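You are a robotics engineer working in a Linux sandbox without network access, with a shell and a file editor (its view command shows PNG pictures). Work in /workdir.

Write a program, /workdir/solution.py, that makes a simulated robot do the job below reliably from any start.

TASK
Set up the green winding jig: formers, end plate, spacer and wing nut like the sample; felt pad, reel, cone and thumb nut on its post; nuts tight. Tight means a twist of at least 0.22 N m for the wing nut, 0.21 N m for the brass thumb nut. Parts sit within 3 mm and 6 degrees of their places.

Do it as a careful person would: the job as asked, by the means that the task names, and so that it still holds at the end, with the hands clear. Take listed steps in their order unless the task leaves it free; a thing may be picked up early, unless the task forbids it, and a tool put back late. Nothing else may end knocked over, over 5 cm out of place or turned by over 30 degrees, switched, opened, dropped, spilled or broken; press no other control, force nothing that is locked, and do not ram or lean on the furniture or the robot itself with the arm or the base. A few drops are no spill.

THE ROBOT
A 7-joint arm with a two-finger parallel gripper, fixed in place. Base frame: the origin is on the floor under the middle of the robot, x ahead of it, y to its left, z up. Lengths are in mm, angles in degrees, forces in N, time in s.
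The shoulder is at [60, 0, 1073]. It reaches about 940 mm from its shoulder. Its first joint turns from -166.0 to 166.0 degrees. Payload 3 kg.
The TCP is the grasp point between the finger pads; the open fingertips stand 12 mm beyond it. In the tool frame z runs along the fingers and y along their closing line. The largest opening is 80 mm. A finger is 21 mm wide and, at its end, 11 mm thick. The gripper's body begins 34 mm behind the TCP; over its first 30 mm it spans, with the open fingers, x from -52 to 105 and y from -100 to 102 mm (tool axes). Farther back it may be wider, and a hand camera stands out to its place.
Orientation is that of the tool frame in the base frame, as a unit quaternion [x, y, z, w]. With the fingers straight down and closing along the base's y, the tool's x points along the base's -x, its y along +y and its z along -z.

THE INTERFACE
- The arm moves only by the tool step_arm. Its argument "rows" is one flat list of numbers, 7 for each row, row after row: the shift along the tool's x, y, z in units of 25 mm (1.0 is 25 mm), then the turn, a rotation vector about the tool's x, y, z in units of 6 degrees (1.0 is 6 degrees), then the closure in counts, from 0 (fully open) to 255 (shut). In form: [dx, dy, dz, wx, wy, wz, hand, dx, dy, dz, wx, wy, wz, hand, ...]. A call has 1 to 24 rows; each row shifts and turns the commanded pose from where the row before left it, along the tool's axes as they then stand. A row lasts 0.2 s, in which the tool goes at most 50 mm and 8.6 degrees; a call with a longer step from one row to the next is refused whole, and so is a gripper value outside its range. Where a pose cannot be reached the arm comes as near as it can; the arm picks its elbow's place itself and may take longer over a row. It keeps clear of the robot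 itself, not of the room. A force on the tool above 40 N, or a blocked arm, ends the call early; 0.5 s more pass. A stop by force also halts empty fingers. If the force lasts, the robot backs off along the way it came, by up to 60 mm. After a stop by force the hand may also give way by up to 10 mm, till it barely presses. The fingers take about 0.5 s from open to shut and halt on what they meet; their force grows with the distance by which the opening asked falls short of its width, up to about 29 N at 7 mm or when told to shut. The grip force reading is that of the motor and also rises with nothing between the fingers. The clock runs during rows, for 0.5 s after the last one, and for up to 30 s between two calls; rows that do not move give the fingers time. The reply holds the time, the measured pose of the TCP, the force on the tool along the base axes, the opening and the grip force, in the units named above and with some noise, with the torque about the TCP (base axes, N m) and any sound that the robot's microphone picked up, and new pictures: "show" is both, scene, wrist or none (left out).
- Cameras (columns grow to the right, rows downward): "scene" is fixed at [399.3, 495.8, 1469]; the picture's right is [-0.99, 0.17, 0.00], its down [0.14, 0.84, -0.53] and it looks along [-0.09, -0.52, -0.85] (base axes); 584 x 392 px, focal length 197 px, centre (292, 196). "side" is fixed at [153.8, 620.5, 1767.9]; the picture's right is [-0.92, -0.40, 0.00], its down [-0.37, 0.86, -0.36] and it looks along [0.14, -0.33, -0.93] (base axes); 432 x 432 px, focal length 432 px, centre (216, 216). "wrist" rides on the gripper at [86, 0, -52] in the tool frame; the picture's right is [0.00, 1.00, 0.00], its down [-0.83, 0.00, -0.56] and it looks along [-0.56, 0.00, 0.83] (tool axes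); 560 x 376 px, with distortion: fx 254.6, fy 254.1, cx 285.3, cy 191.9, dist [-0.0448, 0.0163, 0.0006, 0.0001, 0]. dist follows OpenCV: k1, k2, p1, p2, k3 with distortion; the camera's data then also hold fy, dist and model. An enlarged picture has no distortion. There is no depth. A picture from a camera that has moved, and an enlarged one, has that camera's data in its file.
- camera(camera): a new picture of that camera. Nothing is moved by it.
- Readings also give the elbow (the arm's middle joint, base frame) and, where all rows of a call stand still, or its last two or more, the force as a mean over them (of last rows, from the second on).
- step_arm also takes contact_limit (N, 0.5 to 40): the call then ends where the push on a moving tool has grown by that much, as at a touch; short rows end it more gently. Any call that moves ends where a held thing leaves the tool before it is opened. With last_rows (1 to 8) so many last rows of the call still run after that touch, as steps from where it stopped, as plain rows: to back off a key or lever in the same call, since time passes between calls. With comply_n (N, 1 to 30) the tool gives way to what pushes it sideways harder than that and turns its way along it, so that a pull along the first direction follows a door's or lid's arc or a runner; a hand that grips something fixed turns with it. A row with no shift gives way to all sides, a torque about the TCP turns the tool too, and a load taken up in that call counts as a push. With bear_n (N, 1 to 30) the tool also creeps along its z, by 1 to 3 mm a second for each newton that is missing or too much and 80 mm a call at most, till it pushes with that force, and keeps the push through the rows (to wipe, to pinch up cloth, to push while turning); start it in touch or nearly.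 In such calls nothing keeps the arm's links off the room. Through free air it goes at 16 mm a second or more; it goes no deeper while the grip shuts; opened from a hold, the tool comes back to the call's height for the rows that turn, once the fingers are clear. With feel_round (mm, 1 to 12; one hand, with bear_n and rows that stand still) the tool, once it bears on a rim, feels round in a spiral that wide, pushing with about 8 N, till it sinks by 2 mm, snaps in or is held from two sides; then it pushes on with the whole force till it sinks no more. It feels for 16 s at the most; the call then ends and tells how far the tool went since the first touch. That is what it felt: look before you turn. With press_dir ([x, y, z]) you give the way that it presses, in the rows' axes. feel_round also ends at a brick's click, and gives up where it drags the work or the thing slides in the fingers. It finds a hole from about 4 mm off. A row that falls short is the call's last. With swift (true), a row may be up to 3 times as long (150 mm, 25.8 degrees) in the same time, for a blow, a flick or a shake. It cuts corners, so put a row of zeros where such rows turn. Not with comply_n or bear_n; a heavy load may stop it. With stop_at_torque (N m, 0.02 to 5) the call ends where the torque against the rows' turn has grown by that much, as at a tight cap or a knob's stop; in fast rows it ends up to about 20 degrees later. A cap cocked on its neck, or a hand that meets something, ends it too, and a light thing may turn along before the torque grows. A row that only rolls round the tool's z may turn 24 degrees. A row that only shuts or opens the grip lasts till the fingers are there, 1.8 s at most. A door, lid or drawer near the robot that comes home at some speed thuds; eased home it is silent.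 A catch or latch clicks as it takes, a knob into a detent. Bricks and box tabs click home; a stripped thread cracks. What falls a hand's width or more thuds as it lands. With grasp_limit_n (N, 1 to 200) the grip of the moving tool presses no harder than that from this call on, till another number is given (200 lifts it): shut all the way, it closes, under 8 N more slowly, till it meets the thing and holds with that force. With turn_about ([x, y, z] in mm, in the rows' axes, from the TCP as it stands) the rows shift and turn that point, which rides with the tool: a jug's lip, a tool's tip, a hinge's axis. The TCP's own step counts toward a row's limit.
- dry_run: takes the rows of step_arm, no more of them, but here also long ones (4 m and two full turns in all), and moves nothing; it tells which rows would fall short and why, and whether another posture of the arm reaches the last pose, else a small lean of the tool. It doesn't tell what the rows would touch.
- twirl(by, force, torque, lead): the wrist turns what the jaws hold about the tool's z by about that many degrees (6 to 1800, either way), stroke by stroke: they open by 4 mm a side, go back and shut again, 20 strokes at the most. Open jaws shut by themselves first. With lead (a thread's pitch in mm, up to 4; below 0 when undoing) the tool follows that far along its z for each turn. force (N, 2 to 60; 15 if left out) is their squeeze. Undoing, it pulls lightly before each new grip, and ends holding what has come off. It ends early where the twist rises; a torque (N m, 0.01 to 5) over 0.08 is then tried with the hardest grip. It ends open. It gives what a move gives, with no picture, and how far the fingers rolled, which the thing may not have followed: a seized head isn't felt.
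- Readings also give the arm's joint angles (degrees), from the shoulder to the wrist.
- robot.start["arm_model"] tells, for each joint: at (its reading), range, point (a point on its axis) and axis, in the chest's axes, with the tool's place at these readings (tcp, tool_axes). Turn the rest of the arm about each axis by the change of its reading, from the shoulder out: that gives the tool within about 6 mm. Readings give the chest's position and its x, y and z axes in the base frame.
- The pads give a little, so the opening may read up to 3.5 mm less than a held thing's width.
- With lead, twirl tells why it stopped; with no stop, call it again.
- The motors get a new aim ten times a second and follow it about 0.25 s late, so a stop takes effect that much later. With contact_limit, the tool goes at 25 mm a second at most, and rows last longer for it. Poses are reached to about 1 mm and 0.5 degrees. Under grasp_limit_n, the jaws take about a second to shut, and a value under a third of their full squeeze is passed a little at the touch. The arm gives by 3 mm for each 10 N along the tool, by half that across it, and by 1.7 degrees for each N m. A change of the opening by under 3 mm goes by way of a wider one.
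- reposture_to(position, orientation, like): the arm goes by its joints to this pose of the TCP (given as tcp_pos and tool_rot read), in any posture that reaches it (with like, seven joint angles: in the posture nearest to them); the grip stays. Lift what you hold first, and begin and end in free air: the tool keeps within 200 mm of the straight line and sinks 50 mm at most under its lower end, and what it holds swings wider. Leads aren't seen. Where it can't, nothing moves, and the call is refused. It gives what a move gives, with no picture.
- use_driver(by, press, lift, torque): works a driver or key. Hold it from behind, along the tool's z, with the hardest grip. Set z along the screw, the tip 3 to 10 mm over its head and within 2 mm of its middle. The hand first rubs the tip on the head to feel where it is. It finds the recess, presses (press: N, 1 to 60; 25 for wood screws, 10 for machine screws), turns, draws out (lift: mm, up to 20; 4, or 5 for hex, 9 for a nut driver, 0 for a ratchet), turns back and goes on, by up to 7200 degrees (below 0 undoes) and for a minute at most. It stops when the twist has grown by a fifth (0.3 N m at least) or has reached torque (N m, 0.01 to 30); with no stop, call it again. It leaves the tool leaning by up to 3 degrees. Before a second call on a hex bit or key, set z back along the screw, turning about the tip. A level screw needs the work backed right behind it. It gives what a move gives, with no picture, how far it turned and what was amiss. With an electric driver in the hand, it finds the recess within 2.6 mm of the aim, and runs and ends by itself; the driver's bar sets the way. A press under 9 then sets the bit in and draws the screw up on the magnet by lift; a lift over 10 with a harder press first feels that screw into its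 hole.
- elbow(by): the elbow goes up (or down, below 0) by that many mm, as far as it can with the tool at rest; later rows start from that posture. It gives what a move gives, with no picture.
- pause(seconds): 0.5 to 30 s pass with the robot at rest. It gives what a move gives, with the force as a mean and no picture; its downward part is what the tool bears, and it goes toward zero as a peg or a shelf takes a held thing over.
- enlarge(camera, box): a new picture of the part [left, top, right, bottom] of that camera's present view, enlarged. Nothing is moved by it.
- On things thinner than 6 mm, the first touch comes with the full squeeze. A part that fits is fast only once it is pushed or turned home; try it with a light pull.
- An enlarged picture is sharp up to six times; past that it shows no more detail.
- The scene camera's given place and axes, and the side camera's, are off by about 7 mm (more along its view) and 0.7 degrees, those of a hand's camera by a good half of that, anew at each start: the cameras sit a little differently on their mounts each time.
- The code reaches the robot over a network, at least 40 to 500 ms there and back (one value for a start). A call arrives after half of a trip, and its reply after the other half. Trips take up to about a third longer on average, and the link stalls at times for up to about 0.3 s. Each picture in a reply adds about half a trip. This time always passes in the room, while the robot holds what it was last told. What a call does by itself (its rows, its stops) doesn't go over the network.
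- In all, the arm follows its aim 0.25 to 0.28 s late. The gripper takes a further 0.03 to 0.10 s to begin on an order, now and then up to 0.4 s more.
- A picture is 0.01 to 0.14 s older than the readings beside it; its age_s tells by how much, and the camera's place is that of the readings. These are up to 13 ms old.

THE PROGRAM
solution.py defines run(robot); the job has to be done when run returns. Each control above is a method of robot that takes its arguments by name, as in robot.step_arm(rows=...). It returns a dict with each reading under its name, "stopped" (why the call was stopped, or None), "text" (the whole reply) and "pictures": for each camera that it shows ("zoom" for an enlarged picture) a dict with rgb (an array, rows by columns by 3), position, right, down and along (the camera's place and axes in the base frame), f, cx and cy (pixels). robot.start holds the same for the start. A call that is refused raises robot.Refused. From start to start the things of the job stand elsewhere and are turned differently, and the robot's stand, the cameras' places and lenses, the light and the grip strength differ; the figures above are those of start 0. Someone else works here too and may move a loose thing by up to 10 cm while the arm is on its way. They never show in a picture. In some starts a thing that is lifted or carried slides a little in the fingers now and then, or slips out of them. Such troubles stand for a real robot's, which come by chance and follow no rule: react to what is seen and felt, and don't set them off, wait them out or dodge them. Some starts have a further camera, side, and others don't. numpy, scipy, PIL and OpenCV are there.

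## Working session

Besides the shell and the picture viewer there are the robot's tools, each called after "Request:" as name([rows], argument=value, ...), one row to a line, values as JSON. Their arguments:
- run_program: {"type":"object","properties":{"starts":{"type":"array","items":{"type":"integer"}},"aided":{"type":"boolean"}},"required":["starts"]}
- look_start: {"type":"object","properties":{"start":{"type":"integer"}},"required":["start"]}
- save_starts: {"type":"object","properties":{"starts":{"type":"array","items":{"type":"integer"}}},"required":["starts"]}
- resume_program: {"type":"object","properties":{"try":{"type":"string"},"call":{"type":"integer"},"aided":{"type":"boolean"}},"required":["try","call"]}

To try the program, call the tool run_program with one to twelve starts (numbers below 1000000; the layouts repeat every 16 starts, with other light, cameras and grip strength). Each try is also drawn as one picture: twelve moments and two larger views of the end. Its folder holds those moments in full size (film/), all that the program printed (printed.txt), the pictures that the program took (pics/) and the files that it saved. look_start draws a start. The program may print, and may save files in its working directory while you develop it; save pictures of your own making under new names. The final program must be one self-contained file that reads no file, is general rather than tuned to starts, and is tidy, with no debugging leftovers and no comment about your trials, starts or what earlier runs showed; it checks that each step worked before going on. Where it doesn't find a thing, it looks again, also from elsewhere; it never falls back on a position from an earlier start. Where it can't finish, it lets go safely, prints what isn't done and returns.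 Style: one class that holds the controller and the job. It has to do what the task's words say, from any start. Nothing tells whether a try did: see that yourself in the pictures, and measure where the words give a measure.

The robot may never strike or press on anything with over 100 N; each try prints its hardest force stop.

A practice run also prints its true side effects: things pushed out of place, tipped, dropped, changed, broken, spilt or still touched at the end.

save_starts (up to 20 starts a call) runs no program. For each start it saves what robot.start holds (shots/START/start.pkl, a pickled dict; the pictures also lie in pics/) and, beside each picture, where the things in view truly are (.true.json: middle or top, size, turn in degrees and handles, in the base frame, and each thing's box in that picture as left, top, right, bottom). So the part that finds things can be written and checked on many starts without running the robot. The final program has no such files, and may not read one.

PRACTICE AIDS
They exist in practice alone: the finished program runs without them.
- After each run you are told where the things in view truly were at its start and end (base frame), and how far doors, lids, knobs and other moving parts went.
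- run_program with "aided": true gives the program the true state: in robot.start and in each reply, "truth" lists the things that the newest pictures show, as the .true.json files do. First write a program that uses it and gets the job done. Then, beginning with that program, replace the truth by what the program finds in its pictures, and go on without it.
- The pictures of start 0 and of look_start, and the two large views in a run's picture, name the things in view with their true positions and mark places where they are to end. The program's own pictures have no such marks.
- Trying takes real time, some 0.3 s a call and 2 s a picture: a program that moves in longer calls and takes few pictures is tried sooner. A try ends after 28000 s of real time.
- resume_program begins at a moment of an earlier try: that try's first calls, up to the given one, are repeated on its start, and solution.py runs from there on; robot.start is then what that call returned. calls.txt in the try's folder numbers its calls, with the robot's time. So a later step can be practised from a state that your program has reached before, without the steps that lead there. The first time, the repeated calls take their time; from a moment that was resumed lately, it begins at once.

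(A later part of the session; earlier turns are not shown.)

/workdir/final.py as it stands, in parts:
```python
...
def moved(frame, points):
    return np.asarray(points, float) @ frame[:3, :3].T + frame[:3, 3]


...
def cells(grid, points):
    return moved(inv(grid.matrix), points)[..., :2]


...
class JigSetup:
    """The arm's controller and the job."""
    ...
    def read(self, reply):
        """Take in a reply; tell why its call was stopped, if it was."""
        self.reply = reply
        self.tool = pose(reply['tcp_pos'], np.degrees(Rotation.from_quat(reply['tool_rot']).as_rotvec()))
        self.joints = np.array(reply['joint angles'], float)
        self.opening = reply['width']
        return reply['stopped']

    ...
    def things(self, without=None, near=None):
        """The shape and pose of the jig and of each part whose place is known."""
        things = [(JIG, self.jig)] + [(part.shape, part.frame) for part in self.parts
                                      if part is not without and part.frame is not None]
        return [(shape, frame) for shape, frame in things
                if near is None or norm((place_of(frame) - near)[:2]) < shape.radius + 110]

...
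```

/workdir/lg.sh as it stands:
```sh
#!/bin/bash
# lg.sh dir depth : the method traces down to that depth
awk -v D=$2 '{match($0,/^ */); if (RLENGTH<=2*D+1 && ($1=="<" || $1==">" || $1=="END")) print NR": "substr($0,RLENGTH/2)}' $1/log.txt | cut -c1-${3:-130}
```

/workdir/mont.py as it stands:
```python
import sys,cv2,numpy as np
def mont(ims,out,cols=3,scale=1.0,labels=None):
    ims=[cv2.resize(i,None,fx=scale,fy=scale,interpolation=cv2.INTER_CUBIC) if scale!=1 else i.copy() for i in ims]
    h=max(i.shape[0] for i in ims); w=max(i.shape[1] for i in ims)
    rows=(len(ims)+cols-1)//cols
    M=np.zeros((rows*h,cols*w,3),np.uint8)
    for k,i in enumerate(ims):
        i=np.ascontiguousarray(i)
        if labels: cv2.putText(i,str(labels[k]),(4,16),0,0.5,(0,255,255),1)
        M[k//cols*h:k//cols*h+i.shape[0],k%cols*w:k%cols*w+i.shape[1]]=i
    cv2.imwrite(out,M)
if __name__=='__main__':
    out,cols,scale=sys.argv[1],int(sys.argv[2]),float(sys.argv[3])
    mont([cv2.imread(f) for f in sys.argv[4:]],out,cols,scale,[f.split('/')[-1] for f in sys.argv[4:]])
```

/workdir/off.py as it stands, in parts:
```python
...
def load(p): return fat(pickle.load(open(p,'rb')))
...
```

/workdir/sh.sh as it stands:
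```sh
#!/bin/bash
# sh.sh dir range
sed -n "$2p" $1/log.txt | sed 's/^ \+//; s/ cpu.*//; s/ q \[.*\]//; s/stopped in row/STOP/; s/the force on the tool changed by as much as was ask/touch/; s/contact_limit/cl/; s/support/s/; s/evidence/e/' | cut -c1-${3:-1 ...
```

```bash
cd /workdir && ./sh.sh runs/024_start1 2800,2848 150; echo ...;  ./sh.sh runs/024_start1 1933,1944 | grep -v '^= sweep'; echo ...;  ./sh.sh runs/024_start1 1997,2016; echo; grep -n 'force on the tool.*limit\|above 40\|stopped' runs/024_start1/log.txt | grep -v 'changed by as much' | cut -c1-260 | sed 's/ \+/ /g' | head -20
```

```text
> tighten wing nut 
> first_yaw wing nut 
< first_yaw 391.25
#1204 repo 0  t2098 <374.3 392.1 1005.3 y-125.5 t0.1> F [0.9, 0.7, 0.8] Tz 0.0 w 0.0 20.2  
#1205 step 1  t2099 <374.2 392.1 1005.3 y-125.6 t0.3> F [-0.2, -0.7, -0.9] Tz 0.02 w 46.0 0.0  
#1206 step 4  t2100 <373.9 391.3 941.8 y-126.3 t0.4> F [-1.6, 0.4, 0.0] Tz 0.0 w 46.0 0.1  
#1207 step 1  t2101 <374.0 391.4 943.1 y-125.6 t0.3> F [0.5, -0.2, -0.9] Tz 0.02 w 46.0 0.0  
#1208 step 1  t2102 <374.4 391.1 942.4 y-125.9 t0.1> F [0.6, 0.0, 0.2] Tz 0.01 w 46.0 0.1  
> lower <374.1 391.2 912.6 y-125.8 t0.0> 
#1209 step 6 {'cl': 4} t2104 <374.2 391.4 912.7 y-125.9 t0.2> F [-0.4, 0.4, 0.2] Tz -0.02 w 46.0 0.0  
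< lower 0.08
#1210 step 1  t2106 <374.0 391.4 912.8 y-125.9 t0.2> F [-0.7, -0.7, 0.0] Tz 0.0 w 15.3 26.9  
> turn_on wing nut 14 912.62 
#1211 step 8 {'stop_at_torque': 0.15} t2110 <372.7 389.1 913.2 y63.6 t0.1> F [-4.5, -5.2, 1.9] Tz -0.01 w 15.3 27.2  
> grip_again wing nut -125.90 911.99 
#1212 step 1  t2112 <372.7 389.1 913.2 y63.4 t0.2> F [0.1, -0.1, -0.7] Tz -0.04 w 46.4 0.0  
#1213 step 8  t2115 <373.2 390.9 912.7 y-124.6 t0.3> F [-0.5, -0.5, -0.4] Tz 0.02 w 46.4 0.0  
#1214 step 1  t2116 <374.0 391.8 911.7 y-126.7 t0.6> F [-0.6, 0.4, 0.9] Tz 0.01 w 46.4 0.0  
#1215 step 1  t2116 <375.3 391.1 913.1 y-125.7 t0.3> F [-0.2, -0.1, 0.0] Tz 0.01 w 46.4 0.0  
#1216 step 1  t2117 <373.5 390.7 911.9 y-125.7 t0.4> F [0.0, -0.1, -0.2] Tz -0.02 w 46.4 0.1  
#1217 step 1  t2118 <373.9 391.7 911.5 y-126.3 t0.2> F [-0.2, 0.8, -0.3] Tz -0.03 w 46.4 0.1  
#1218 step 1  t2119 <374.4 391.8 911.2 y-126.4 t0.3> F [1.5, -0.2, 0.1] Tz -0.04 w 14.7 26.7  
< grip_again None
#1219 step 8 {'stop_at_torque': 0.15} t2122 <372.6 389.1 911.0 y63.5 t0.4> F [-4.3, -8.3, 0.1] Tz 0.01 w 14.6 27.2  
> grip_again wing nut -125.90 911.37 
#1220 step 1  t2124 <372.6 389.1 911.0 y63.3 t0.3> F [0.1, -0.1, -0.4] Tz -0.01 w 46.4 0.0  
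#1221 step 8  t2126 <373.6 392.4 910.9 y-125.4 t0.4> F [0.3, 0.6, 0.0] Tz 0.0 w 46.4 0.1  
#1222 step 1  t2127 <373.9 390.8 911.9 y-126.0 t0.1> F [0.3, -0.7, -0.1] Tz 0.01 w 46.4 0.1  
#1223 step 1  t2128 <373.9 391.0 910.7 y-126.0 t0.0> F [0.3, -0.1, -0.3] Tz -0.03 w 46.4 0.1  
#1224 step 1  t2129 <374.8 391.5 911.8 y-126.0 t0.1> F [0.5, -0.1, 1.2] Tz 0.01 w 46.4 0.1  
#1225 step 1  t2130 <373.3 391.2 911.7 y-126.0 t0.1> F [-0.3, 0.2, -0.7] Tz 0.0 w 46.4 0.0  
#1226 step 1  t2131 <373.8 391.0 911.7 y-125.4 t0.1> F [1.2, 0.0, 0.1] Tz 0.07 w 14.6 27.0  
< grip_again None
#1227 step 8 {'stop_at_torque': 0.15} t2133 <374.0 390.3 911.5 y156.1 t0.2> F [2.2, -0.3, 0.3] Tz -0.07 w 14.5 27.2 STOP 5: the torque grew by the amo
< turn_on [911.37 True]
#1228 step 1  t2134 <373.9 390.3 911.5 y151.8 t0.2> F [-0.5, 1.1, -0.3] Tz 0.07 w 14.6 27.0  
#1229 step 1  t2134 <373.8 390.3 911.5 y146.8 t0.2> F [-0.8, -0.1, 0.4] Tz 0.19 w 14.6 27.1  
#1230 step 1  t2135 <373.7 390.3 911.5 y141.6 t0.2> F [0.6, 0.1, 0.4] Tz 0.19 w 14.6 27.5  
#1231 step 1  t2136 <373.7 390.4 911.5 y136.9 t0.3> F [-0.4, -0.5, -0.5] Tz 0.18 w 14.7 27.2  
#1232 step 1  t2137 <373.7 390.3 911.5 y131.8 t0.3> F [0.1, 0.0, -0.1] Tz 0.26 w 14.7 27.5  
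#1233 step 1  t2138 <373.7 390.3 911.4 y126.8 t0.3> F [-1.1, -0.3, 0.7] Tz 0.2 w 14.7 27.2  
#1234 step 1  t2139 <373.7 390.3 911.4 y122.0 t0.3> F [0.4, 1.5, 0.1] Tz 0.24 w 14.7 26.7  
#1235 step 1  t2140 <373.7 390.3 911.4 y116.8 t0.4> F [-2.5, -3.0, 0.6] Tz 0.32 w 14.7 26.5  
#1236 step 1  t2141 <373.6 390.3 911.4 y111.8 t0.2> F [-1.4, -3.9, -0.4] Tz 0.32 w 14.7 26.8  
#1237 step 1  t2142 <373.6 390.3 911.4 y107.1 t0.4> F [-2.5, -3.9, 0.2] Tz 0.32 w 14.7 27.2  
#1238 step 1  t2143 <373.6 390.3 911.4 y102.1 t0.2> F [-1.0, -0.6, 1.5] Tz 0.44 w 15.1 27.2  
#1239 step 1  t2144 <373.6 390.3 911.4 y101.4 t0.3> F [0.7, -0.7, 0.0] Tz -0.03 w 46.6 0.0  
#1240 step 3  t2145 <372.8 390.3 1005.2 y101.4 t0.2> F [0.7, 0.0, 0.1] Tz -0.02 w 46.6 0.1  
< tighten True
...
> install thumb nut 
> pick_up thumb nut 
> plan_grasp thumb nut array 
< plan_grasp {tool=<855.2 -9.8 779.2 y166.8 t10.0> hold=<3.3 0.0 18.9 y30.4 t10.0> span=29.33 opening=43.33 cost=4.50}
#759 repo 0  t1418 <854.9 -10.1 1005.0 y166.9 t10.0> F [0.4, -0.5, -0.2] Tz -0.02 w 40.6 0.0  
#760 step 1  t1420 <855.0 -10.1 1004.9 y166.9 t10.0> F [-0.7, 0.6, -0.4] Tz 0.02 w 42.8 0.0  
#761 step 5  t1422 <856.2 -9.6 818.8 y166.9 t10.0> F [0.6, 0.2, 0.1] Tz 0.01 w 42.8 0.0  
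= fit [view207] {frame=<860.2 -14.8 760.1 y136.8 t0.0> s=0.06 e=-45.35}
> lose thumb nut [855.2, -9.8, 767.2] 
< lose None
< pick_up False
...
< find True
> pick_up thumb nut 
> plan_grasp thumb nut array 
< plan_grasp {tool=<412.9 544.7 779.2 y-139.4 t10.0> hold=<2.5 -0.0 19.9 y-134.6 t10.0> span=29.20 opening=43.20 cost=18.85}
#814 repo 0  t1494 <412.4 544.8 1005.3 y-139.2 t9.8> F [-1.1, 0.1, 0.3] Tz 0.01 w 79.6 0.1  
#815 step 1  t1496 <412.5 544.8 1005.5 y-139.6 t9.8> F [1.1, 0.6, -0.5] Tz -0.01 w 42.6 0.0  
#816 step 5  t1497 <414.1 545.0 818.6 y-139.3 t10.0> F [0.0, 0.1, 0.1] Tz -0.01 w 42.6 0.1  
= sweep  [<406.8 540.0 760.1 y-4.4 t0.0>]
= fit [view232] {frame=<407.4 539.5 760.1 y-4.4 t0.0> s=0.71 e=61.53}
#818 step 1  t1499 <411.2 543.3 819.2 y-139.1 t10.1> F [1.1, 0.8, -0.5] Tz -0.02 w 42.6 0.0  
#819 step 1  t1500 <411.9 542.6 818.5 y-139.7 t10.1> F [0.1, -0.1, 0.4] Tz -0.02 w 42.6 0.2  
#820 step 1  t1500 <411.1 543.0 820.0 y-139.7 t10.0> F [-0.1, -0.4, 0.1] Tz 0.01 w 42.6 0.1  
#821 step 1  t1501 <411.9 543.2 818.7 y-139.1 t10.1> F [0.9, 0.5, 0.0] Tz 0.02 w 42.6 0.1  
> lower <411.9 543.3 779.2 y-139.4 t10.0> 
#822 step 8 {'cl': 4} t1504 <411.6 543.9 779.4 y-139.1 t10.1> F [-0.7, 0.5, 0.3] Tz 0.02 w 42.6 0.0  
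< lower 0.19
#823 step 1  t1505 <411.8 543.7 779.3 y-139.2 t10.0> F [0.3, 0.2, -0.4] Tz 0.01 w 28.5 26.8  
< pick_up True
> set_down  
> free_spots thumb nut 

552: #205 step 4 {'bear_n': 8, 'feel_round': 3} t398 <374.1 390.8 875.5 y45.3 t0.7> F [0.0, 0.1, 0.1] Tz 0.01 w 46.7 27.0 q [31, 12, 19, 138, -7, 31, -169] stopped in row 4: it sank and bears again, or is held from two sides; 
662: #247 step 4 {'bear_n': 8, 'feel_round': 3} t483 <374.4 391.0 875.6 y-134.6 t0.5> F [0.4, 1.0, -0.1] Tz 0.0 w 38.9 26.8 q [37, 12, 14, 138, -6, 31, 10] stopped in row 4: it sank and bears again, or is held from two sides; 
771: #292 step 4 {'bear_n': 8, 'feel_round': 3} t578 <374.1 391.3 886.0 y-135.1 t0.2> F [0.0, -0.3, -0.9] Tz 0.0 w 44.9 27.4 q [47, 10, 4, 137, -1, 33, 7] stopped in row 4: it sank and bears again, or is held from two sides; 
913: #343 step 4 {'bear_n': 8, 'feel_round': 3} t668 <373.9 391.1 886.5 y44.7 t0.3> F [0.0, 0.6, -0.7] Tz 0.0 w 44.9 26.6 q [48, 10, 3, 137, -1, 33, -172] stopped in row 4: it sank and bears again, or is held from two sides; 
1053: #392 step 4 {'bear_n': 8, 'feel_round': 3} t773 <374.5 391.3 887.5 y45.5 t0.3> F [0.1, 0.5, -0.7] Tz 0.03 w 44.8 27.2 q [47, 10, 4, 137, -1, 33, -173] stopped in row 4: it sank and bears again, or is held from two sides; 
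1188: #443 step 4 {'bear_n': 8, 'feel_round': 3} t864 <373.7 391.0 884.3 y44.9 t0.2> F [-0.2, 0.3, -0.1] Tz 0.02 w 44.9 26.8 q [48, 10, 3, 137, -1, 33, -173] stopped in row 4: it sank and bears again, or is held from two sides; 
1320: #491 step 4 {'bear_n': 8, 'feel_round': 3} t950 <374.7 391.8 885.5 y44.9 t0.1> F [-1.0, 0.1, 1.3] Tz 0.02 w 45.0 27.2 q [48, 10, 3, 137, -1, 33, -173] stopped in row 4: it sank and bears again, or is held from two sides; 
1374: #513 step 4 {'bear_n': 8, 'feel_round': 3} t998 <372.9 391.3 897.8 y-90.0 t0.3> F [0.8, -0.1, 1.0] Tz 0.0 w 20.8 27.1 q [27, 9, 24, 137, -6, 35, -34] stopped in row 4: it sank and bears again, or is held from two sides; 
1575: #588 step 4 {'bear_n': 8, 'feel_round': 3} t1119 <375.0 389.9 896.6 y-4.9 t0.5> F [0.3, -0.1, -0.5] Tz -0.05 w 21.0 26.5 q [46, 8, 5, 137, -2, 34, -122] stopped in row 4: it sank and bears again, or is held from two sides; 
1811: #708 step 4 {'bear_n': 8, 'feel_round': 3} t1329 <458.5 304.3 820.9 y-74.8 t0.5> F [-0.9, 0.4, -0.8] Tz 0.01 w 42.0 27.2 q [2, 23, 32, 136, -27, 26, -49] stopped in row 4: it sank and bears again, or is held from two sides; 
2092: #852 step 4 {'bear_n': 6, 'feel_round': 2} t1555 <459.3 305.7 866.9 y20.8 t0.2> F [0.0, -0.3, -0.3] Tz -0.01 w 28.3 27.5 q [27, 13, 10, 137, -4, 31, -160] stopped in row 4: it sank and bears again, or is held from two sides; 
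2267: #957 step 24 t1710 <459.1 305.4 863.0 y164.5 t0.1> F [2.2, 2.6, -4.6] Tz 0.01 w 28.2 26.8 q [36, 13, 1, 137, -1, 30, 53] stopped in row 2: the force on the tool passed its limit at 40 N (the 
2274: #958 step 8 t1711 <458.6 305.3 866.2 y164.5 t0.2> F [2.6, 2.8, -4.3] Tz -0.02 w 27.8 26.8 q [36, 13, 1, 137, -1, 30, 53] stopped in row 2: the force on the tool passed its limit at 40 N (the 
2505: #1074 step 24 t1897 <456.9 305.2 871.8 y164.9 t0.3> F [0.0, -0.3, 0.6] Tz 0.01 w 0.2 14.2 q [36, 12, 2, 138, -1, 31, 53] stopped in row 3: the force on the tool passed its limit at 40 N (the 
2578: #1107 step 24 t1951 <455.8 305.5 871.7 y165.3 t0.4> F [0.6, 0.1, 0.8] Tz 0.0 w 0.0 0.1 q [36, 12, 1, 137, 0, 32, 53] stopped in row 2: the force on the tool passed its limit at 41 N (the 
2651: #1140 step 5 t1998 <455.0 305.9 870.2 y-3.2 t0.7> F [-1.3, -1.1, 3.3] Tz 0.02 w 0.0 19.5 q [36, 12, 1, 137, 0, 32, -139] stopped in row 2: the force on the tool passed its limit at 40 N (the 
2721: #1170 step 5 t2045 <457.6 305.5 870.1 y-1.5 t0.4> F [0.4, -0.7, 0.4] Tz -0.05 w 0.0 14.3 q [38, 12, -1, 137, 0, 31, -141] stopped in row 2: the force on the tool passed its limit at 40 N (the 
2793: #1202 step 24 t2094 <458.0 305.6 870.5 y164.5 t0.5> F [0.7, 0.1, -0.3] Tz 0.01 w 0.0 20.2 q [36, 12, 2, 137, -1, 31, 54] stopped in row 2: the force on the tool passed its limit at 40 N (the 
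2833: #1227 step 8 {'stop_at_torque': 0.15} t2133 <374.0 390.3 911.5 y156.1 t0.2> F [2.2, -0.3, 0.3] Tz -0.07 w 14.5 27.2 q [133, 77, -92, 130, 78, 83, 28] stopped in row 5: the torque grew by the amount asked; the commanded p 
```

```bash
cd /workdir && for s in 3 5; do echo == $s; ./lg.sh runs/024_start$s 3 110 | grep -v ' > [^i]' | grep -v 'plan_grasp\|lose' | sed 's/ \+/ /g; s/ cpu.*real//' | tr '\n' '|' | sed 's/< //g'; echo; done
```

```text
== 3
8: view_from_above [view1] 5|19: view_round [view2 view3 view4 view5 view6 view7] 27|39: survey [view8 view9 view10 view11 view12 view13 view14 ..15] 73|67: find_jig [view1 view8 view9 view10 view11 view12 view13 ..16] 76|92: search None 85|93: map_bench None 87|117: pick_up True 104|146: set_down None 119|167: pick_up True 129|207: set_down None 152|228: pick_up True 176|257: set_down None 198|262: clear_the_way None 198|263: > install largest former |277: pick_up True 211|303: put_on_pin True 230|305: > is_seated largest former 4 |313: is_seated True 238|314: install True 238|315: > install large former |329: pick_up True 249|355: put_on_pin True 267|357: > is_seated large former 4 |365: is_seated True 279|366: install True 279|367: > install small former |381: pick_up True 290|408: put_on_pin True 315|410: > is_seated small former 4 |418: is_seated True 324|419: install True 324|420: > install smallest former |437: pick_up True 338|464: put_on_pin True 366|466: > is_seated smallest former 4 |474: is_seated False 376|629: pick_up True 543|662: set_down None 570|679: pick_up True 586|706: put_on_pin True 616|708: > is_seated smallest former 4 |716: is_seated False 629|743: pick_up False 654|758: find True 667|769: pick_up False 675|881: find True 797|897: pick_up True 817|930: set_down None 844|947: pick_up True 860|972: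 put_on_pin True 872|974: > is_seated smallest former 4 |982: is_seated False 883|1110: pick_up True 1028|1143: set_down None 1051|1160: pick_up True 1067|1187: put_on_pin True 1082|1189: > is_seated smallest former 4 |1197: is_seated False 1090|1352: pick_up True 1263|1385: set_down None 1279|1386: install False 1279|1387: > install felt pad |1404: pick_up True 1290|1431: put_on_pin True 1309|1433: > is_seated felt pad 4 |1441: is_seated True 1319|1442: install True 1319|1443: > install reel |1460: pick_up True 1337|1495: set_down None 1356|1511: pick_up True 1372|1537: put_on_pin True 1391|1539: > is_seated reel 4 |1547: is_seated True 1401|1548: install True 1401|1549: > install cone |1566: pick_up True 1421|1592: put_on_pin True 1441|1594: > is_seated cone 4 |1602: is_seated True 1452|1603: install True 1452|1604: > install thumb nut |1621: pick_up True 1468|1645: put_on_pin True 1479|1742: run_down None 1551|1744: > is_seated thumb nut 4 |1752: is_seated False 1560|1824: pick_up True 1615|1834: put_on_pin False 1617|1904: pick_up True 1664|1914: put_on_pin False 1668|1984: pick_up True 1720|1994: put_on_pin False 1722|2085: pick_up True 1784|2092: put_on_pin False 1786|2102: set_down None 1789|2172: pick_up True 1842|2182: put_on_pin False 1846|2241: pick_up True 1889|2251: put_on_pin False 1892|2321: pick_up True 1944|2331: put_on_pin False 1948|2400: pick_up True 2007|2407: put_on_pin False 2010|2417: set_down None 2014|2497: pick_up True 2086|2507: put_on_pin False 2089|2508: install False 2089|2509: work [mounting the smallest former mounting the end plate mounting the spacer mounting the wing nut|2510: run None 2089|2511: END real 2089 cpu 352|
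== 5
8: view_from_above [view1] 5|18: view_round [view2 view3 view4 view5 view6] 22|41: survey [view7 view8 view9 view10 view11 view12 view13 ..18] 73|69: find_jig [view1 view7 view8 view9 view10 view11 view12 ..19] 74|116: search None 95|117: map_bench None 97|139: pick_up True 108|172: set_down None 122|197: pick_up True 136|226: set_down None 150|247: pick_up True 162|280: set_down None 181|285: clear_the_way None 182|286: > install largest former |300: pick_up True 193|327: put_on_pin True 218|329: > is_seated largest former 4 |337: is_seated True 227|338: install True 227|339: > install large former |356: pick_up True 238|383: put_on_pin True 258|385: > is_seated large former 4 |393: is_seated True 270|394: install True 270|395: > install small former |412: pick_up True 283|445: set_down None 300|460: pick_up True 314|487: put_on_pin True 341|489: > is_seated small former 4 |497: is_seated True 352|498: install True 352|499: > install smallest former |516: pick_up True 369|540: put_on_pin True 383|542: > is_seated smallest former 4 |550: is_seated True 395|551: install True 395|552: > install end plate |568: pick_up True 412|578: put_on_pin False 417|627: pick_up False 447|645: pick_up True 460|662: put_on_pin False 468|672: set_down None 478|700: pick_up True 508|727: put_on_pin True 556|729: > is_seated end plate 4 |737: is_seated False 568|859: pick_up True 668|886: put_on_pin True 693|888: > is_seated end plate 4 |896: is_seated False 703|1017: pick_up True 796|1044: put_on_pin True 848|1046: > is_seated end plate 4 |1054: is_seated False 861|1152: pick_up True 938|1179: put_on_pin True 965|1181: > is_seated end plate 4 |1189: is_seated True 974|1190: install True 974|1191: > install spacer |1208: pick_up True 992|1235: put_on_pin True 1027|1237: > is_seated spacer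 4 |1245: is_seated False 1036|1352: pick_up False 1099|1666: find False 1321|1667: install False 1321|1668: > install felt pad |1685: pick_up True 1334|1712: put_on_pin True 1355|1714: > is_seated felt pad 4 |1722: is_seated True 1368|1723: install True 1368|1724: > install reel |1741: pick_up True 1386|1768: put_on_pin True 1409|1770: > is_seated reel 4 |1778: is_seated True 1421|1779: install True 1421|1780: > install cone |1791: pick_up False 1429|1805: find True 1446|1822: pick_up True 1458|1871: put_on_pin True 1510|1873: > is_seated cone 4 |1881: is_seated True 1517|1882: install True 1517|1883: > install thumb nut |1898: pick_up True 1527|1925: put_on_pin True 1540|2051: run_down None 1652|2053: > is_seated thumb nut 4 |2061: is_seated False 1660|2126: pick_up True 1704|2133: put_on_pin False 1706|2143: set_down None 1708|2185: pick_up True 1738|2192: put_on_pin False 1740|2202: set_down None 1744|2244: pick_up True 1778|2254: put_on_pin False 1781|2317: pick_up True 1826|2327: put_on_pin False 1830|2369: pick_up True 1865|2376: put_on_pin False 1867|2386: set_down None 1870|2428: pick_up True 1897|2435: put_on_pin False 1899|2445: set_down None 1902|2487: pick_up True 1934|2497: put_on_pin False 1936|2537: pick_up True 1963|2547: put_on_pin False 1965|2589: pick_up True 2002|2599: put_on_pin False 2007|2600: install False 2007|2601: work [mounting the spacer mounting the wing nut mounting the thumb nut tightening the wing nut tigh|2602: run None 2007|2603: END real 2007 cpu 153|
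```

```bash
cd /workdir && cat > job.py <<'EOF'
# offline JigSetup from a state pickle
exec(open('/workdir/off.py').read())
exec(''.join(open(f).read() for f in sorted(glob.glob('/workdir/src/[cde]_*.py'))))
def job_from(path):
    j=JigSetup.__new__(JigSetup); vars(j).update(pickle.load(open(path,'rb'))); return j
def first_state(d): return sorted(glob.glob(d+'/state_*.pkl'),key=lambda p:int(p.split('_')[-1][:-4]))[0]
def map_image(j):
    im=cv2.applyColorMap(np.clip(j.clutter*1.7,0,255).astype(np.uint8),cv2.COLORMAP_JET); im[j.clutter==0]=200; im[j.worktop==0]=90
    for sh,fr in j.things():
        for so in sh.solids: cv2.polylines(im,[cv2.convexHull(cells(j.grid,moved(fr,np.vstack(so))).astype(np.int32))],True,(0,0,0))
    return im[::-1]
EOF
cat > tmp/m1.py <<'EOF'
exec(open('/workdir/job.py').read())
mont([map_image(job_from(first_state(d))) for d in sys.argv[1:]],'/workdir/tmp/vv.png',2,1,[d[-7:] for d in sys.argv[1:]])
EOF
python3 tmp/m1.py runs/024_start{1,3,5}; ./sh.sh runs/024_start1 68,165 | grep -v '^#\|sweep' | awk '/^= fit/ {match($0,/s=[0-9.]+/); if (substr($0,RSTART+2,RLENGTH-2)<0.62) next} {print}' | cut -c1-120; grep -A45 '> tighten wing' runs/024_start1/log.txt | grep -o 'q \[.*\]' | tr '\n' ' '
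```

```text
> map_bench [view1 view7 view8 view9 view10 view11 view12 ..19] 
> search [largest former large former small former smallest former end plate spacer wing nut ..11] [view1 view7 view8 vi
= fit [view17 view16 view21] {frame=<677.0 256.1 760.1 y-68.5 t0.0> s=0.85 e=469.84}
= has_colour  True
= fit [view17 view18 view14] {frame=<523.5 203.5 760.1 y-117.9 t0.0> s=0.81 e=354.69}
= has_colour  True
= fit [view23 view22 view20] {frame=<863.1 11.6 760.1 y-119.1 t0.0> s=0.80 e=344.73}
= has_colour  True
= fit [view20 view17 view19] {frame=<643.4 92.4 760.1 y-53.9 t0.0> s=0.81 e=294.31}
= has_colour  True
= fit [view14 view15 view1] {frame=<561.4 391.7 760.1 y144.1 t0.0> s=0.78 e=181.87}
= has_colour  True
= fit [view20 view22 view19] {frame=<715.8 37.0 760.1 y134.8 t0.0> s=0.64 e=47.34}
= fit [view23 view24 view22] {frame=<775.2 -63.6 760.1 y133.5 t0.0> s=0.77 e=95.30}
= has_colour  True
= fit [view20 view21 view22] {frame=<729.4 142.8 760.1 y135.6 t0.0> s=0.76 e=211.79}
= has_colour  True
= fit [view11 view14 view10] {frame=<489.2 461.6 760.1 y138.0 t0.0> s=0.69 e=67.50}
= fit [view11 view10 view8] {frame=<407.6 540.6 760.1 y135.6 t0.0> s=0.68 e=40.24}
= fit [view23 view22 view20] {frame=<855.2 -9.8 760.1 y136.8 t0.0> s=0.92 e=11.68}
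= has_colour  True
> examine spacer [715.6, 37.7, 760.1] 
> view_round [715.6, 37.7, 774.1] 41.64 [[-90 45] [-90 -8] [0 40] [0 25] [-170 0] [90 20] [-90 20] ..9] 3 
< view_round [view25 view26 view27]
= fit [view25 view26 view27] {frame=<715.9 35.4 760.6 y0.5 t3.4> s=0.74 e=58.74}
= fit [view25 view26 view27] {frame=<716.1 35.2 760.7 y125.0 t4.2> s=0.74 e=57.52}
= fit [view25 view26 view27] {frame=<714.9 36.2 760.4 y9.6 t3.9> s=0.68 e=48.66}
= fit [view25 view26 view27] {frame=<715.9 35.2 760.6 y61.6 t3.9> s=0.75 e=59.75}
= fit [view25 view26 view27] {frame=<717.0 35.8 760.6 y172.9 t4.5> s=0.69 e=50.86}
= fit [view25 view26 view27] {frame=<716.3 37.0 760.8 y-124.5 t2.6> s=0.68 e=49.12}
= fit [view25 view26 view27] {frame=<715.8 37.5 760.3 y-57.2 t5.0> s=0.66 e=45.57}
= fit [view25] {frame=<715.9 35.2 760.6 y61.6 t3.9> s=0.79 e=64.66}
= fit [view26] {frame=<715.9 35.2 760.6 y61.6 t3.9> s=0.78 e=64.89}
= fit [view27] {frame=<715.9 35.2 760.6 y61.6 t3.9> s=0.72 e=53.03}
= has_colour  True
< examine True
> examine cone [488.6, 462.0, 760.1] 
> view_round [488.6, 462.0, 774.1] 44.18 [[-90 45] [-90 -8] [0 40] [0 25] [-170 0] [90 20] [-90 20] ..9] 3 
< view_round [view28 view29 view30]
= fit [view28 view29 view30] {frame=<489.1 461.6 760.4 y-6.8 t0.7> s=0.66 e=53.09}
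= fit [view28 view29 view30] {frame=<489.6 460.8 759.7 y175.1 t4.4> s=0.63 e=47.90}
= fit [view28 view29 view30] {frame=<489.3 462.1 760.5 y-123.2 t1.5> s=0.65 e=51.26}
= fit [view28] {frame=<489.1 461.6 760.4 y-6.8 t0.7> s=0.76 e=69.94}
= fit [view30] {frame=<489.1 461.6 760.4 y-6.8 t0.7> s=0.77 e=70.70}
= has_colour  True
< examine True
> examine wing nut [554.4, 307.1, 760.1] 
> view_round [554.4, 307.1, 774.8] 47.23 [[-90 45] [-90 -8] [0 40] [0 25] [-170 0] [90 20] [-90 20] ..9] 3 
< view_round [view31 view32 view33]
= fit [view31 view32 view33] {frame=<555.3 306.8 759.7 y103.2 t0.6> s=0.81 e=93.13}
= fit [view31 view32 view33] {frame=<556.1 307.2 759.8 y106.6 t5.6> s=0.64 e=58.76}
= fit [view31] {frame=<555.3 306.8 759.7 y103.2 t0.6> s=0.77 e=84.38}
= fit [view32] {frame=<555.3 306.8 759.7 y103.2 t0.6> s=0.83 e=96.16}
= fit [view33] {frame=<555.3 306.8 759.7 y103.2 t0.6> s=0.83 e=99.14}
= has_colour  True
< examine True
< search None
< map_bench None
q [42, -3, 9, 132, 1, 51, -4] q [42, -3, 9, 132, 1, 51, -4] q [42, 3, 9, 136, -1, 41, -2] q [42, 3, 9, 136, 0, 42, -3] q [42, 3, 9, 136, -1, 41, -2] q [42, 6, 9, 137, -2, 36, -2] q [42, 6, 9, 137, -2, 36, -2] q [133, 85, -95, 130, 83, 90, 119] q [133, 85, -95, 130, 83, 90, 119] q [134, 69, -90, 130, 74, 77, -50] q [134, 70, -90, 131, 74, 76, -48] q [133, 69, -90, 130, 74, 77, -49] q [134, 69, -90, 131, 74, 76, -49] q [134, 69, -90, 130, 74, 77, -49] q [133, 69, -90, 130, 74, 77, -48] q [132, 90, -96, 130, 86, 95, 119] q [132, 90, -96, 130, 86, 95, 119] q [133, 71, -90, 130, 76, 79, -50] q [134, 72, -91, 130, 76, 79, -50] q [134, 72, -91, 130, 76, 79, -50] q [133, 72, -91, 130, 76, 79, -50] q [134, 72, -91, 130, 76, 79, -50] q [134, 72, -91, 130, 76, 79, -50] q [133, 77, -92, 130, 78, 83, 28] q [133, 78, -92, 130, 79, 84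, 32] q [133, 78, -92, 130, 79, 84, 37] q [133, 78, -92, 130, 79, 84, 42] q [133, 79, -93, 130, 79, 85, 47] q [133, 79, -93, 130, 79, 85, 52] q [133, 79, -93, 130, 79, 85, 57] q [133, 80, -93, 130, 80, 86, 61] q [133, 80, -93, 130, 80, 86, 66] q [133, 80, -93, 130, 80, 86, 72] q [133, 80, -93, 130, 80, 86, 76] q [133, 81, -93, 130, 81, 87, 81] 
```

View /workdir/tmp/vv.png

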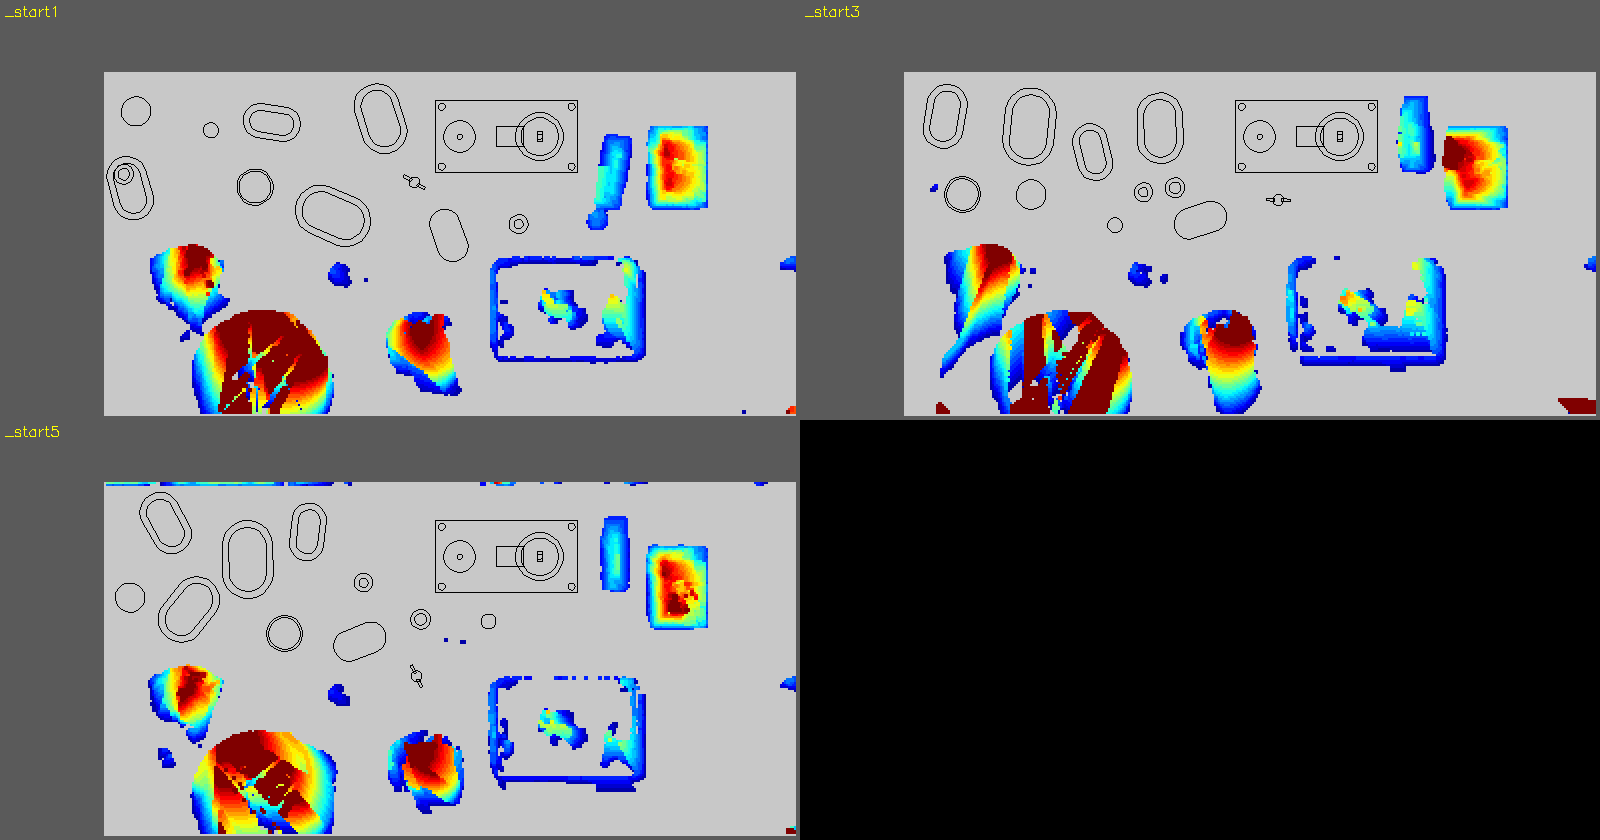

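```bash
cd /workdir && ./sh.sh runs/024_start5 566,700 140 | grep -v '^= sweep\|repo\|^. lo\|view_round\|plan_grasp' | awk '/^= fit/ {match($0,/s=[0-9.]+/); if (substr($0,RSTART+2,RLENGTH-2)<0.5) next} {print}'; echo; ./sh.sh runs/024_start5 1822,1871 140 | grep -v '^= sweep\|repo\|^. lo\|view_round\|plan_grasp'
```

```text
#237 step 1  t400 <547.3 326.5 775.4 y156.7 t0.3> F [0.0, -0.7, 0.7] Tz 0.03 w 44.8 39.3  
< pick_up True
> put_on_pin  
> yaw_for_pin end plate array 
< yaw_for_pin 90
> carry <267.4 426.6 923.6 y-135.0 t0.0> array 
#238 step 16  t403 <383.5 384.6 892.1 y-162.6 t0.5> F [0.4, 0.5, 0.9] Tz 0.01 w 0.0 29.7 STOP 12: the held thing left the tool; the commande
#239 step 4  t405 <386.7 382.9 1004.6 y-162.9 t0.5> F [0.1, 0.8, 0.1] Tz -0.01 w 0.0 30.3  
< carry False
< put_on_pin False
> pick_up end plate 
> find end plate 
> view_from_above [[473.5, 384.6, 760.1] [383.5, 474.6, 760.1] [293.5, 384.6, 760.1] [383.5, 294.6, 760.1]] 
#240 step 1  t406 <386.9 383.0 1004.9 y-162.9 t0.5> F [-0.5, -0.4, 0.1] Tz 0.02 w 80.0 0.0  
< view_from_above [view61 view62 view63 view64]
> search [end plate] [view61 view62 view63 view64] {matrix=<203.5 204.6 760.1 y0.0 t0.0> size=[240 240] cell=1.50} 
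= fit [view63 view62 view64] {frame=<232.4 425.4 760.1 y41.1 t0.0> s=0.60 e=4.76}
> examine end plate [448.0, 369.6, 760.1] 
= fit [view65 view66 view67] {frame=<446.8 369.0 774.0 y12.7 t3.7> s=0.77 e=147.75}
= fit [view65 view66 view67] {frame=<446.8 369.0 774.0 y12.9 t3.5> s=0.77 e=148.38}
= fit [view65] {frame=<446.8 369.0 774.0 y12.9 t3.5> s=0.71 e=129.49}
= fit [view66] {frame=<446.8 369.0 774.0 y12.9 t3.5> s=0.82 e=171.39}
= fit [view67] {frame=<446.8 369.0 774.0 y12.9 t3.5> s=0.78 e=137.95}
= has_colour  True
< examine True
< search None
< find True
#256 step 1  t430 <445.8 370.0 1004.8 y12.7 t2.6> F [0.0, -0.1, -0.7] Tz -0.01 w 60.3 0.1  
#257 step 5  t432 <446.1 368.9 822.5 y12.7 t2.8> F [-0.6, 0.0, -0.6] Tz -0.01 w 60.3 0.1  
= fit [view68] {frame=<446.6 369.3 774.0 y12.8 t3.5> s=0.77 e=128.96}
#259 step 1  t433 <446.9 369.8 822.4 y12.7 t2.8> F [0.0, -0.3, -0.2] Tz -0.03 w 60.3 0.0  
#260 step 1  t434 <447.0 369.6 823.5 y12.7 t2.1> F [-0.4, 0.3, 0.6] Tz 0.0 w 60.3 0.1  
#261 step 1  t435 <446.8 369.9 823.3 y12.7 t2.8> F [-1.4, 0.0, 0.3] Tz 0.01 w 60.3 0.1  
#262 step 1  t436 <445.5 369.4 822.6 y12.2 t2.4> F [0.3, -0.2, 0.4] Tz -0.01 w 60.3 0.0  
#263 step 8 {'cl': 4} t438 <444.0 370.2 785.6 y12.7 t2.8> F [0.3, -0.4, -0.9] Tz 0.0 w 60.3 0.0  
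< pick_up False
> pick_up end plate 
#264 step 6  t440 <446.2 369.8 1002.9 y12.7 t2.8> F [-0.5, -0.1, -1.5] Tz -0.02 w 60.3 0.1  
#266 step 1  t443 <456.3 378.4 1004.6 y37.3 t10.6> F [-0.4, -0.1, 0.1] Tz -0.02 w 74.1 0.1  
#267 step 4  t445 <456.4 376.5 826.1 y37.3 t10.6> F [0.3, -0.4, 0.0] Tz 0.01 w 74.1 0.1  
= fit [view69] {frame=<446.5 369.4 774.0 y12.9 t3.5> s=0.69 e=118.40}
#269 step 1  t446 <456.4 377.9 826.1 y37.3 t10.2> F [0.9, -0.3, 0.2] Tz -0.01 w 74.1 0.0  
#270 step 1  t447 <456.7 377.2 825.0 y37.2 t11.0> F [-0.9, 0.0, 0.7] Tz -0.04 w 74.1 0.1  
#271 step 1  t448 <456.6 378.8 825.0 y37.8 t10.4> F [0.6, -0.1, 0.2] Tz -0.02 w 74.1 0.1  
#272 step 1  t448 <456.7 378.8 825.1 y37.2 t10.1> F [-0.2, 0.0, -0.7] Tz 0.02 w 74.1 0.0  
#273 step 8 {'cl': 4} t451 <456.0 377.5 784.8 y37.2 t10.8> F [0.1, -0.4, 1.0] Tz 0.01 w 74.1 0.0  
#274 step 1  t452 <458.3 379.7 786.6 y37.4 t10.9> F [5.1, 4.6, 1.0] Tz -0.08 w 47.8 38.8  
< pick_up True
> put_on_pin  
> yaw_for_pin end plate array 
< yaw_for_pin 270
> carry <276.8 435.9 921.2 y45.0 t8.9> array 
#275 step 11  t456 <275.7 433.3 946.9 y45.0 t8.8> F [0.5, -0.1, -0.2] Tz 0.03 w 45.6 38.5  
< carry True
> measure_hold  
= fit [view70] {frame=<-19.0 4.2 -10.9 y-1.0 t2.7> s=0.51 e=37.84}
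< measure_hold True
< put_on_pin False
> set_down  
> free_spots end plate 
< free_spots array
> carry <668.2 84.7 773.0 y5.0 t2.3> array 
#277 step 20  t462 <667.1 84.8 962.6 y5.0 t2.2> F [0.0, 0.9, -0.8] Tz 0.01 w 0.2 28.7 STOP 20: the held thing left the tool; the commanded p
#278 step 2  t463 <667.0 81.9 1005.8 y5.0 t2.2> F [0.5, 0.1, -0.4] Tz -0.02 w 0.2 28.3  
< carry False
< set_down None
> pick_up end plate 
> find end plate 
> view_from_above [[757.1, 84.8, 760.1] [667.1, 174.8, 760.1] [577.1, 84.8, 760.1] [667.1, -5.2, 760.1]] 
#279 step 1  t464 <667.2 81.9 1006.1 y5.0 t2.2> F [-0.6, 0.3, 0.6] Tz 0.02 w 80.1 0.0  
< view_from_above [view71 view72 view73 view74]
> search [end plate] [view71 view72 view73 view74] {matrix=<487.1 -95.2 760.1 y0.0 t0.0> size=[240 240] cell=1.50} 
= fit [view73 view72 view74] {frame=<601.6 122.1 760.1 y13.8 t0.0> s=0.86 e=189.73}
= has_colour  True
< search None
< find True
#289 step 1  t479 <600.8 122.2 1004.9 y25.5 t0.4> F [0.0, -0.6, 1.0] Tz -0.01 w 66.0 0.1  
#290 step 5  t480 <602.9 125.0 814.4 y26.0 t0.3> F [0.2, 0.3, -0.3] Tz 0.01 w 66.0 0.1  
= fit [view75] {frame=<601.6 122.2 760.1 y13.5 t0.0> s=0.82 e=142.32}
#292 step 1  t482 <601.3 121.7 812.9 y25.5 t0.5> F [-0.5, 0.9, 0.0] Tz -0.01 w 66.0 0.1  
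#293 step 1  t482 <601.5 121.9 813.4 y25.5 t0.5> F [-0.1, -1.0, -0.2] Tz 0.01 w 66.0 0.0  
#294 step 8 {'cl': 4} t485 <599.6 121.9 773.4 y25.1 t0.3> F [-0.2, -0.1, 0.3] Tz 0.0 w 66.0 0.1  
#295 step 1  t487 <599.6 121.7 773.6 y25.1 t0.3> F [-0.3, 0.3, -0.2] Tz 0.0 w 44.9 38.4  
< pick_up True

< pick_up True
> put_on_pin  
> yaw_for_pin cone array 
< yaw_for_pin 320
> carry <352.3 341.8 873.6 y-40.0 t0.0> array 
#732 step 15  t1268 <351.4 342.4 898.6 y-40.1 t0.1> F [0.5, -0.5, 0.6] Tz 0.06 w 26.3 38.9  
< carry True
> measure_hold  
= fit [view234] {frame=<0.1 1.0 -18.0 y135.0 t0.0> s=0.99 e=70.44}
= fit [view234] {frame=<0.0 1.0 -18.1 y135.0 t0.0> s=0.99 e=70.44}
= fit [view234] {frame=<0.3 1.0 -17.9 y135.0 t0.2> s=0.99 e=69.85}
= fit [view234] {frame=<0.1 1.0 -18.0 y135.0 t0.1> s=0.99 e=70.42}
= fit [view234] {frame=<0.1 1.0 -18.1 y135.0 t0.1> s=0.99 e=70.44}
= fit [view234] {frame=<0.2 1.0 -18.0 y135.0 t0.1> s=0.99 e=69.86}
< measure_hold True
#734 step 2  t1270 <352.4 340.8 876.6 y-39.9 t0.2> F [0.5, 0.0, -0.1] Tz -0.02 w 26.3 39.3  
#735 step 1  t1270 <350.8 340.5 877.8 y-39.9 t0.1> F [0.6, 0.0, -0.4] Tz 0.06 w 26.3 38.5  
#736 step 1  t1271 <351.6 341.0 877.5 y-39.9 t0.4> F [-0.5, -0.4, -0.4] Tz 0.0 w 26.2 38.8  
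#737 step 1  t1272 <351.4 341.2 877.6 y-39.9 t0.1> F [0.1, 0.3, -0.8] Tz -0.01 w 26.2 39.1  
> slide_on cone <351.7 341.0 844.1 y-40.0 t0.0> <351.7 341.0 877.6 y-40.0 t0.0> 
#738 step 7 {'cl': 4} t1274 <351.7 341.2 854.5 y-39.9 t0.2> F [0.4, -0.6, -0.3] Tz 0.0 w 26.2 39.1 STOP 7: touche 
#739 step 4 {'bear_n': 8, 'feel_round': 3} t1277 <352.1 340.6 848.2 y-39.9 t0.5> F [0.2, 1.7, -0.8] Tz 0.0 w 26.2 39.1 STOP 4: it sank and b
#740 step 4 {'bear_n': 8, 'feel_round': 3} t1283 <351.7 340.5 848.2 y-39.9 t1.2> F [0.0, 0.6, 1.0] Tz -0.04 w 26.2 38.5 STOP 4: it sank and 
< slide_on False
#741 step 3  t1284 <352.6 340.5 891.7 y-39.9 t1.0> F [0.0, -0.3, 0.7] Tz -0.01 w 26.2 39.0  
> measure_hold  
= fit [view235] {frame=<-0.0 0.8 -22.4 y135.0 t0.0> s=0.99 e=72.16}
= fit [view235] {frame=<-1.9 0.7 -18.3 y135.0 t0.0> s=0.33 e=-1.87}
= fit [view235] {frame=<-4.4 2.3 -15.5 y130.8 t30.1> s=0.43 e=7.20}
= fit [view235] {frame=<0.1 0.8 -22.3 y135.0 t0.3> s=0.99 e=72.79}
= fit [view235] {frame=<0.1 0.8 -22.3 y135.0 t0.3> s=0.99 e=72.80}
= fit [view235] {frame=<15.0 1.0 -9.2 y134.6 t9.5> s=0.39 e=3.80}
< measure_hold True
#743 step 1  t1286 <352.4 340.5 881.8 y-39.9 t0.1> F [0.5, -0.3, 0.1] Tz 0.0 w 26.2 39.0  
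#744 step 1  t1287 <351.6 340.7 882.7 y-39.8 t0.2> F [0.4, 1.1, 0.2] Tz -0.03 w 26.2 39.4  
#745 step 1  t1288 <352.1 341.6 882.7 y-40.3 t0.3> F [-0.9, 0.8, -0.7] Tz -0.04 w 26.2 39.0  
#746 step 1  t1288 <350.8 341.3 881.6 y-39.9 t0.2> F [0.5, 0.0, 0.5] Tz 0.0 w 26.2 39.1  
> slide_on cone <351.8 341.1 848.5 y-40.0 t0.0> <351.8 341.1 882.0 y-40.0 t0.0> 
#747 step 7 {'cl': 4} t1290 <351.4 341.3 875.7 y-39.8 t0.2> F [-0.3, -0.9, -0.1] Tz 0.01 w 26.2 39.1 STOP 4: touche 
#748 step 4 {'bear_n': 8, 'feel_round': 3} t1299 <351.6 341.2 848.4 y-40.2 t0.5> F [2.5, -1.2, -0.6] Tz -0.01 w 26.2 39.5 STOP 4: it sank an
< slide_on True
< put_on_pin True
```

```bash
cd /workdir && sed -n '88,91p;104,108p' runs/024_start5/calls.txt | cut -c1-420; grep -o 'stopped in row [0-9]*: .*' -h runs/024_start*/calls.txt | sed 's/row [0-9]*//' | cut -c1-330 | sort | uniq -c | sort -rn | head
```

```text
88 141.0 s step_arm
89 142.1 s step_arm
90 144.6 s step_arm
91 145.7 s step_arm
104 167.4 s step_arm
105 168.3 s step_arm
106 169.2 s step_arm
107 171.7 s step_arm
108 173.3 s step_arm
```

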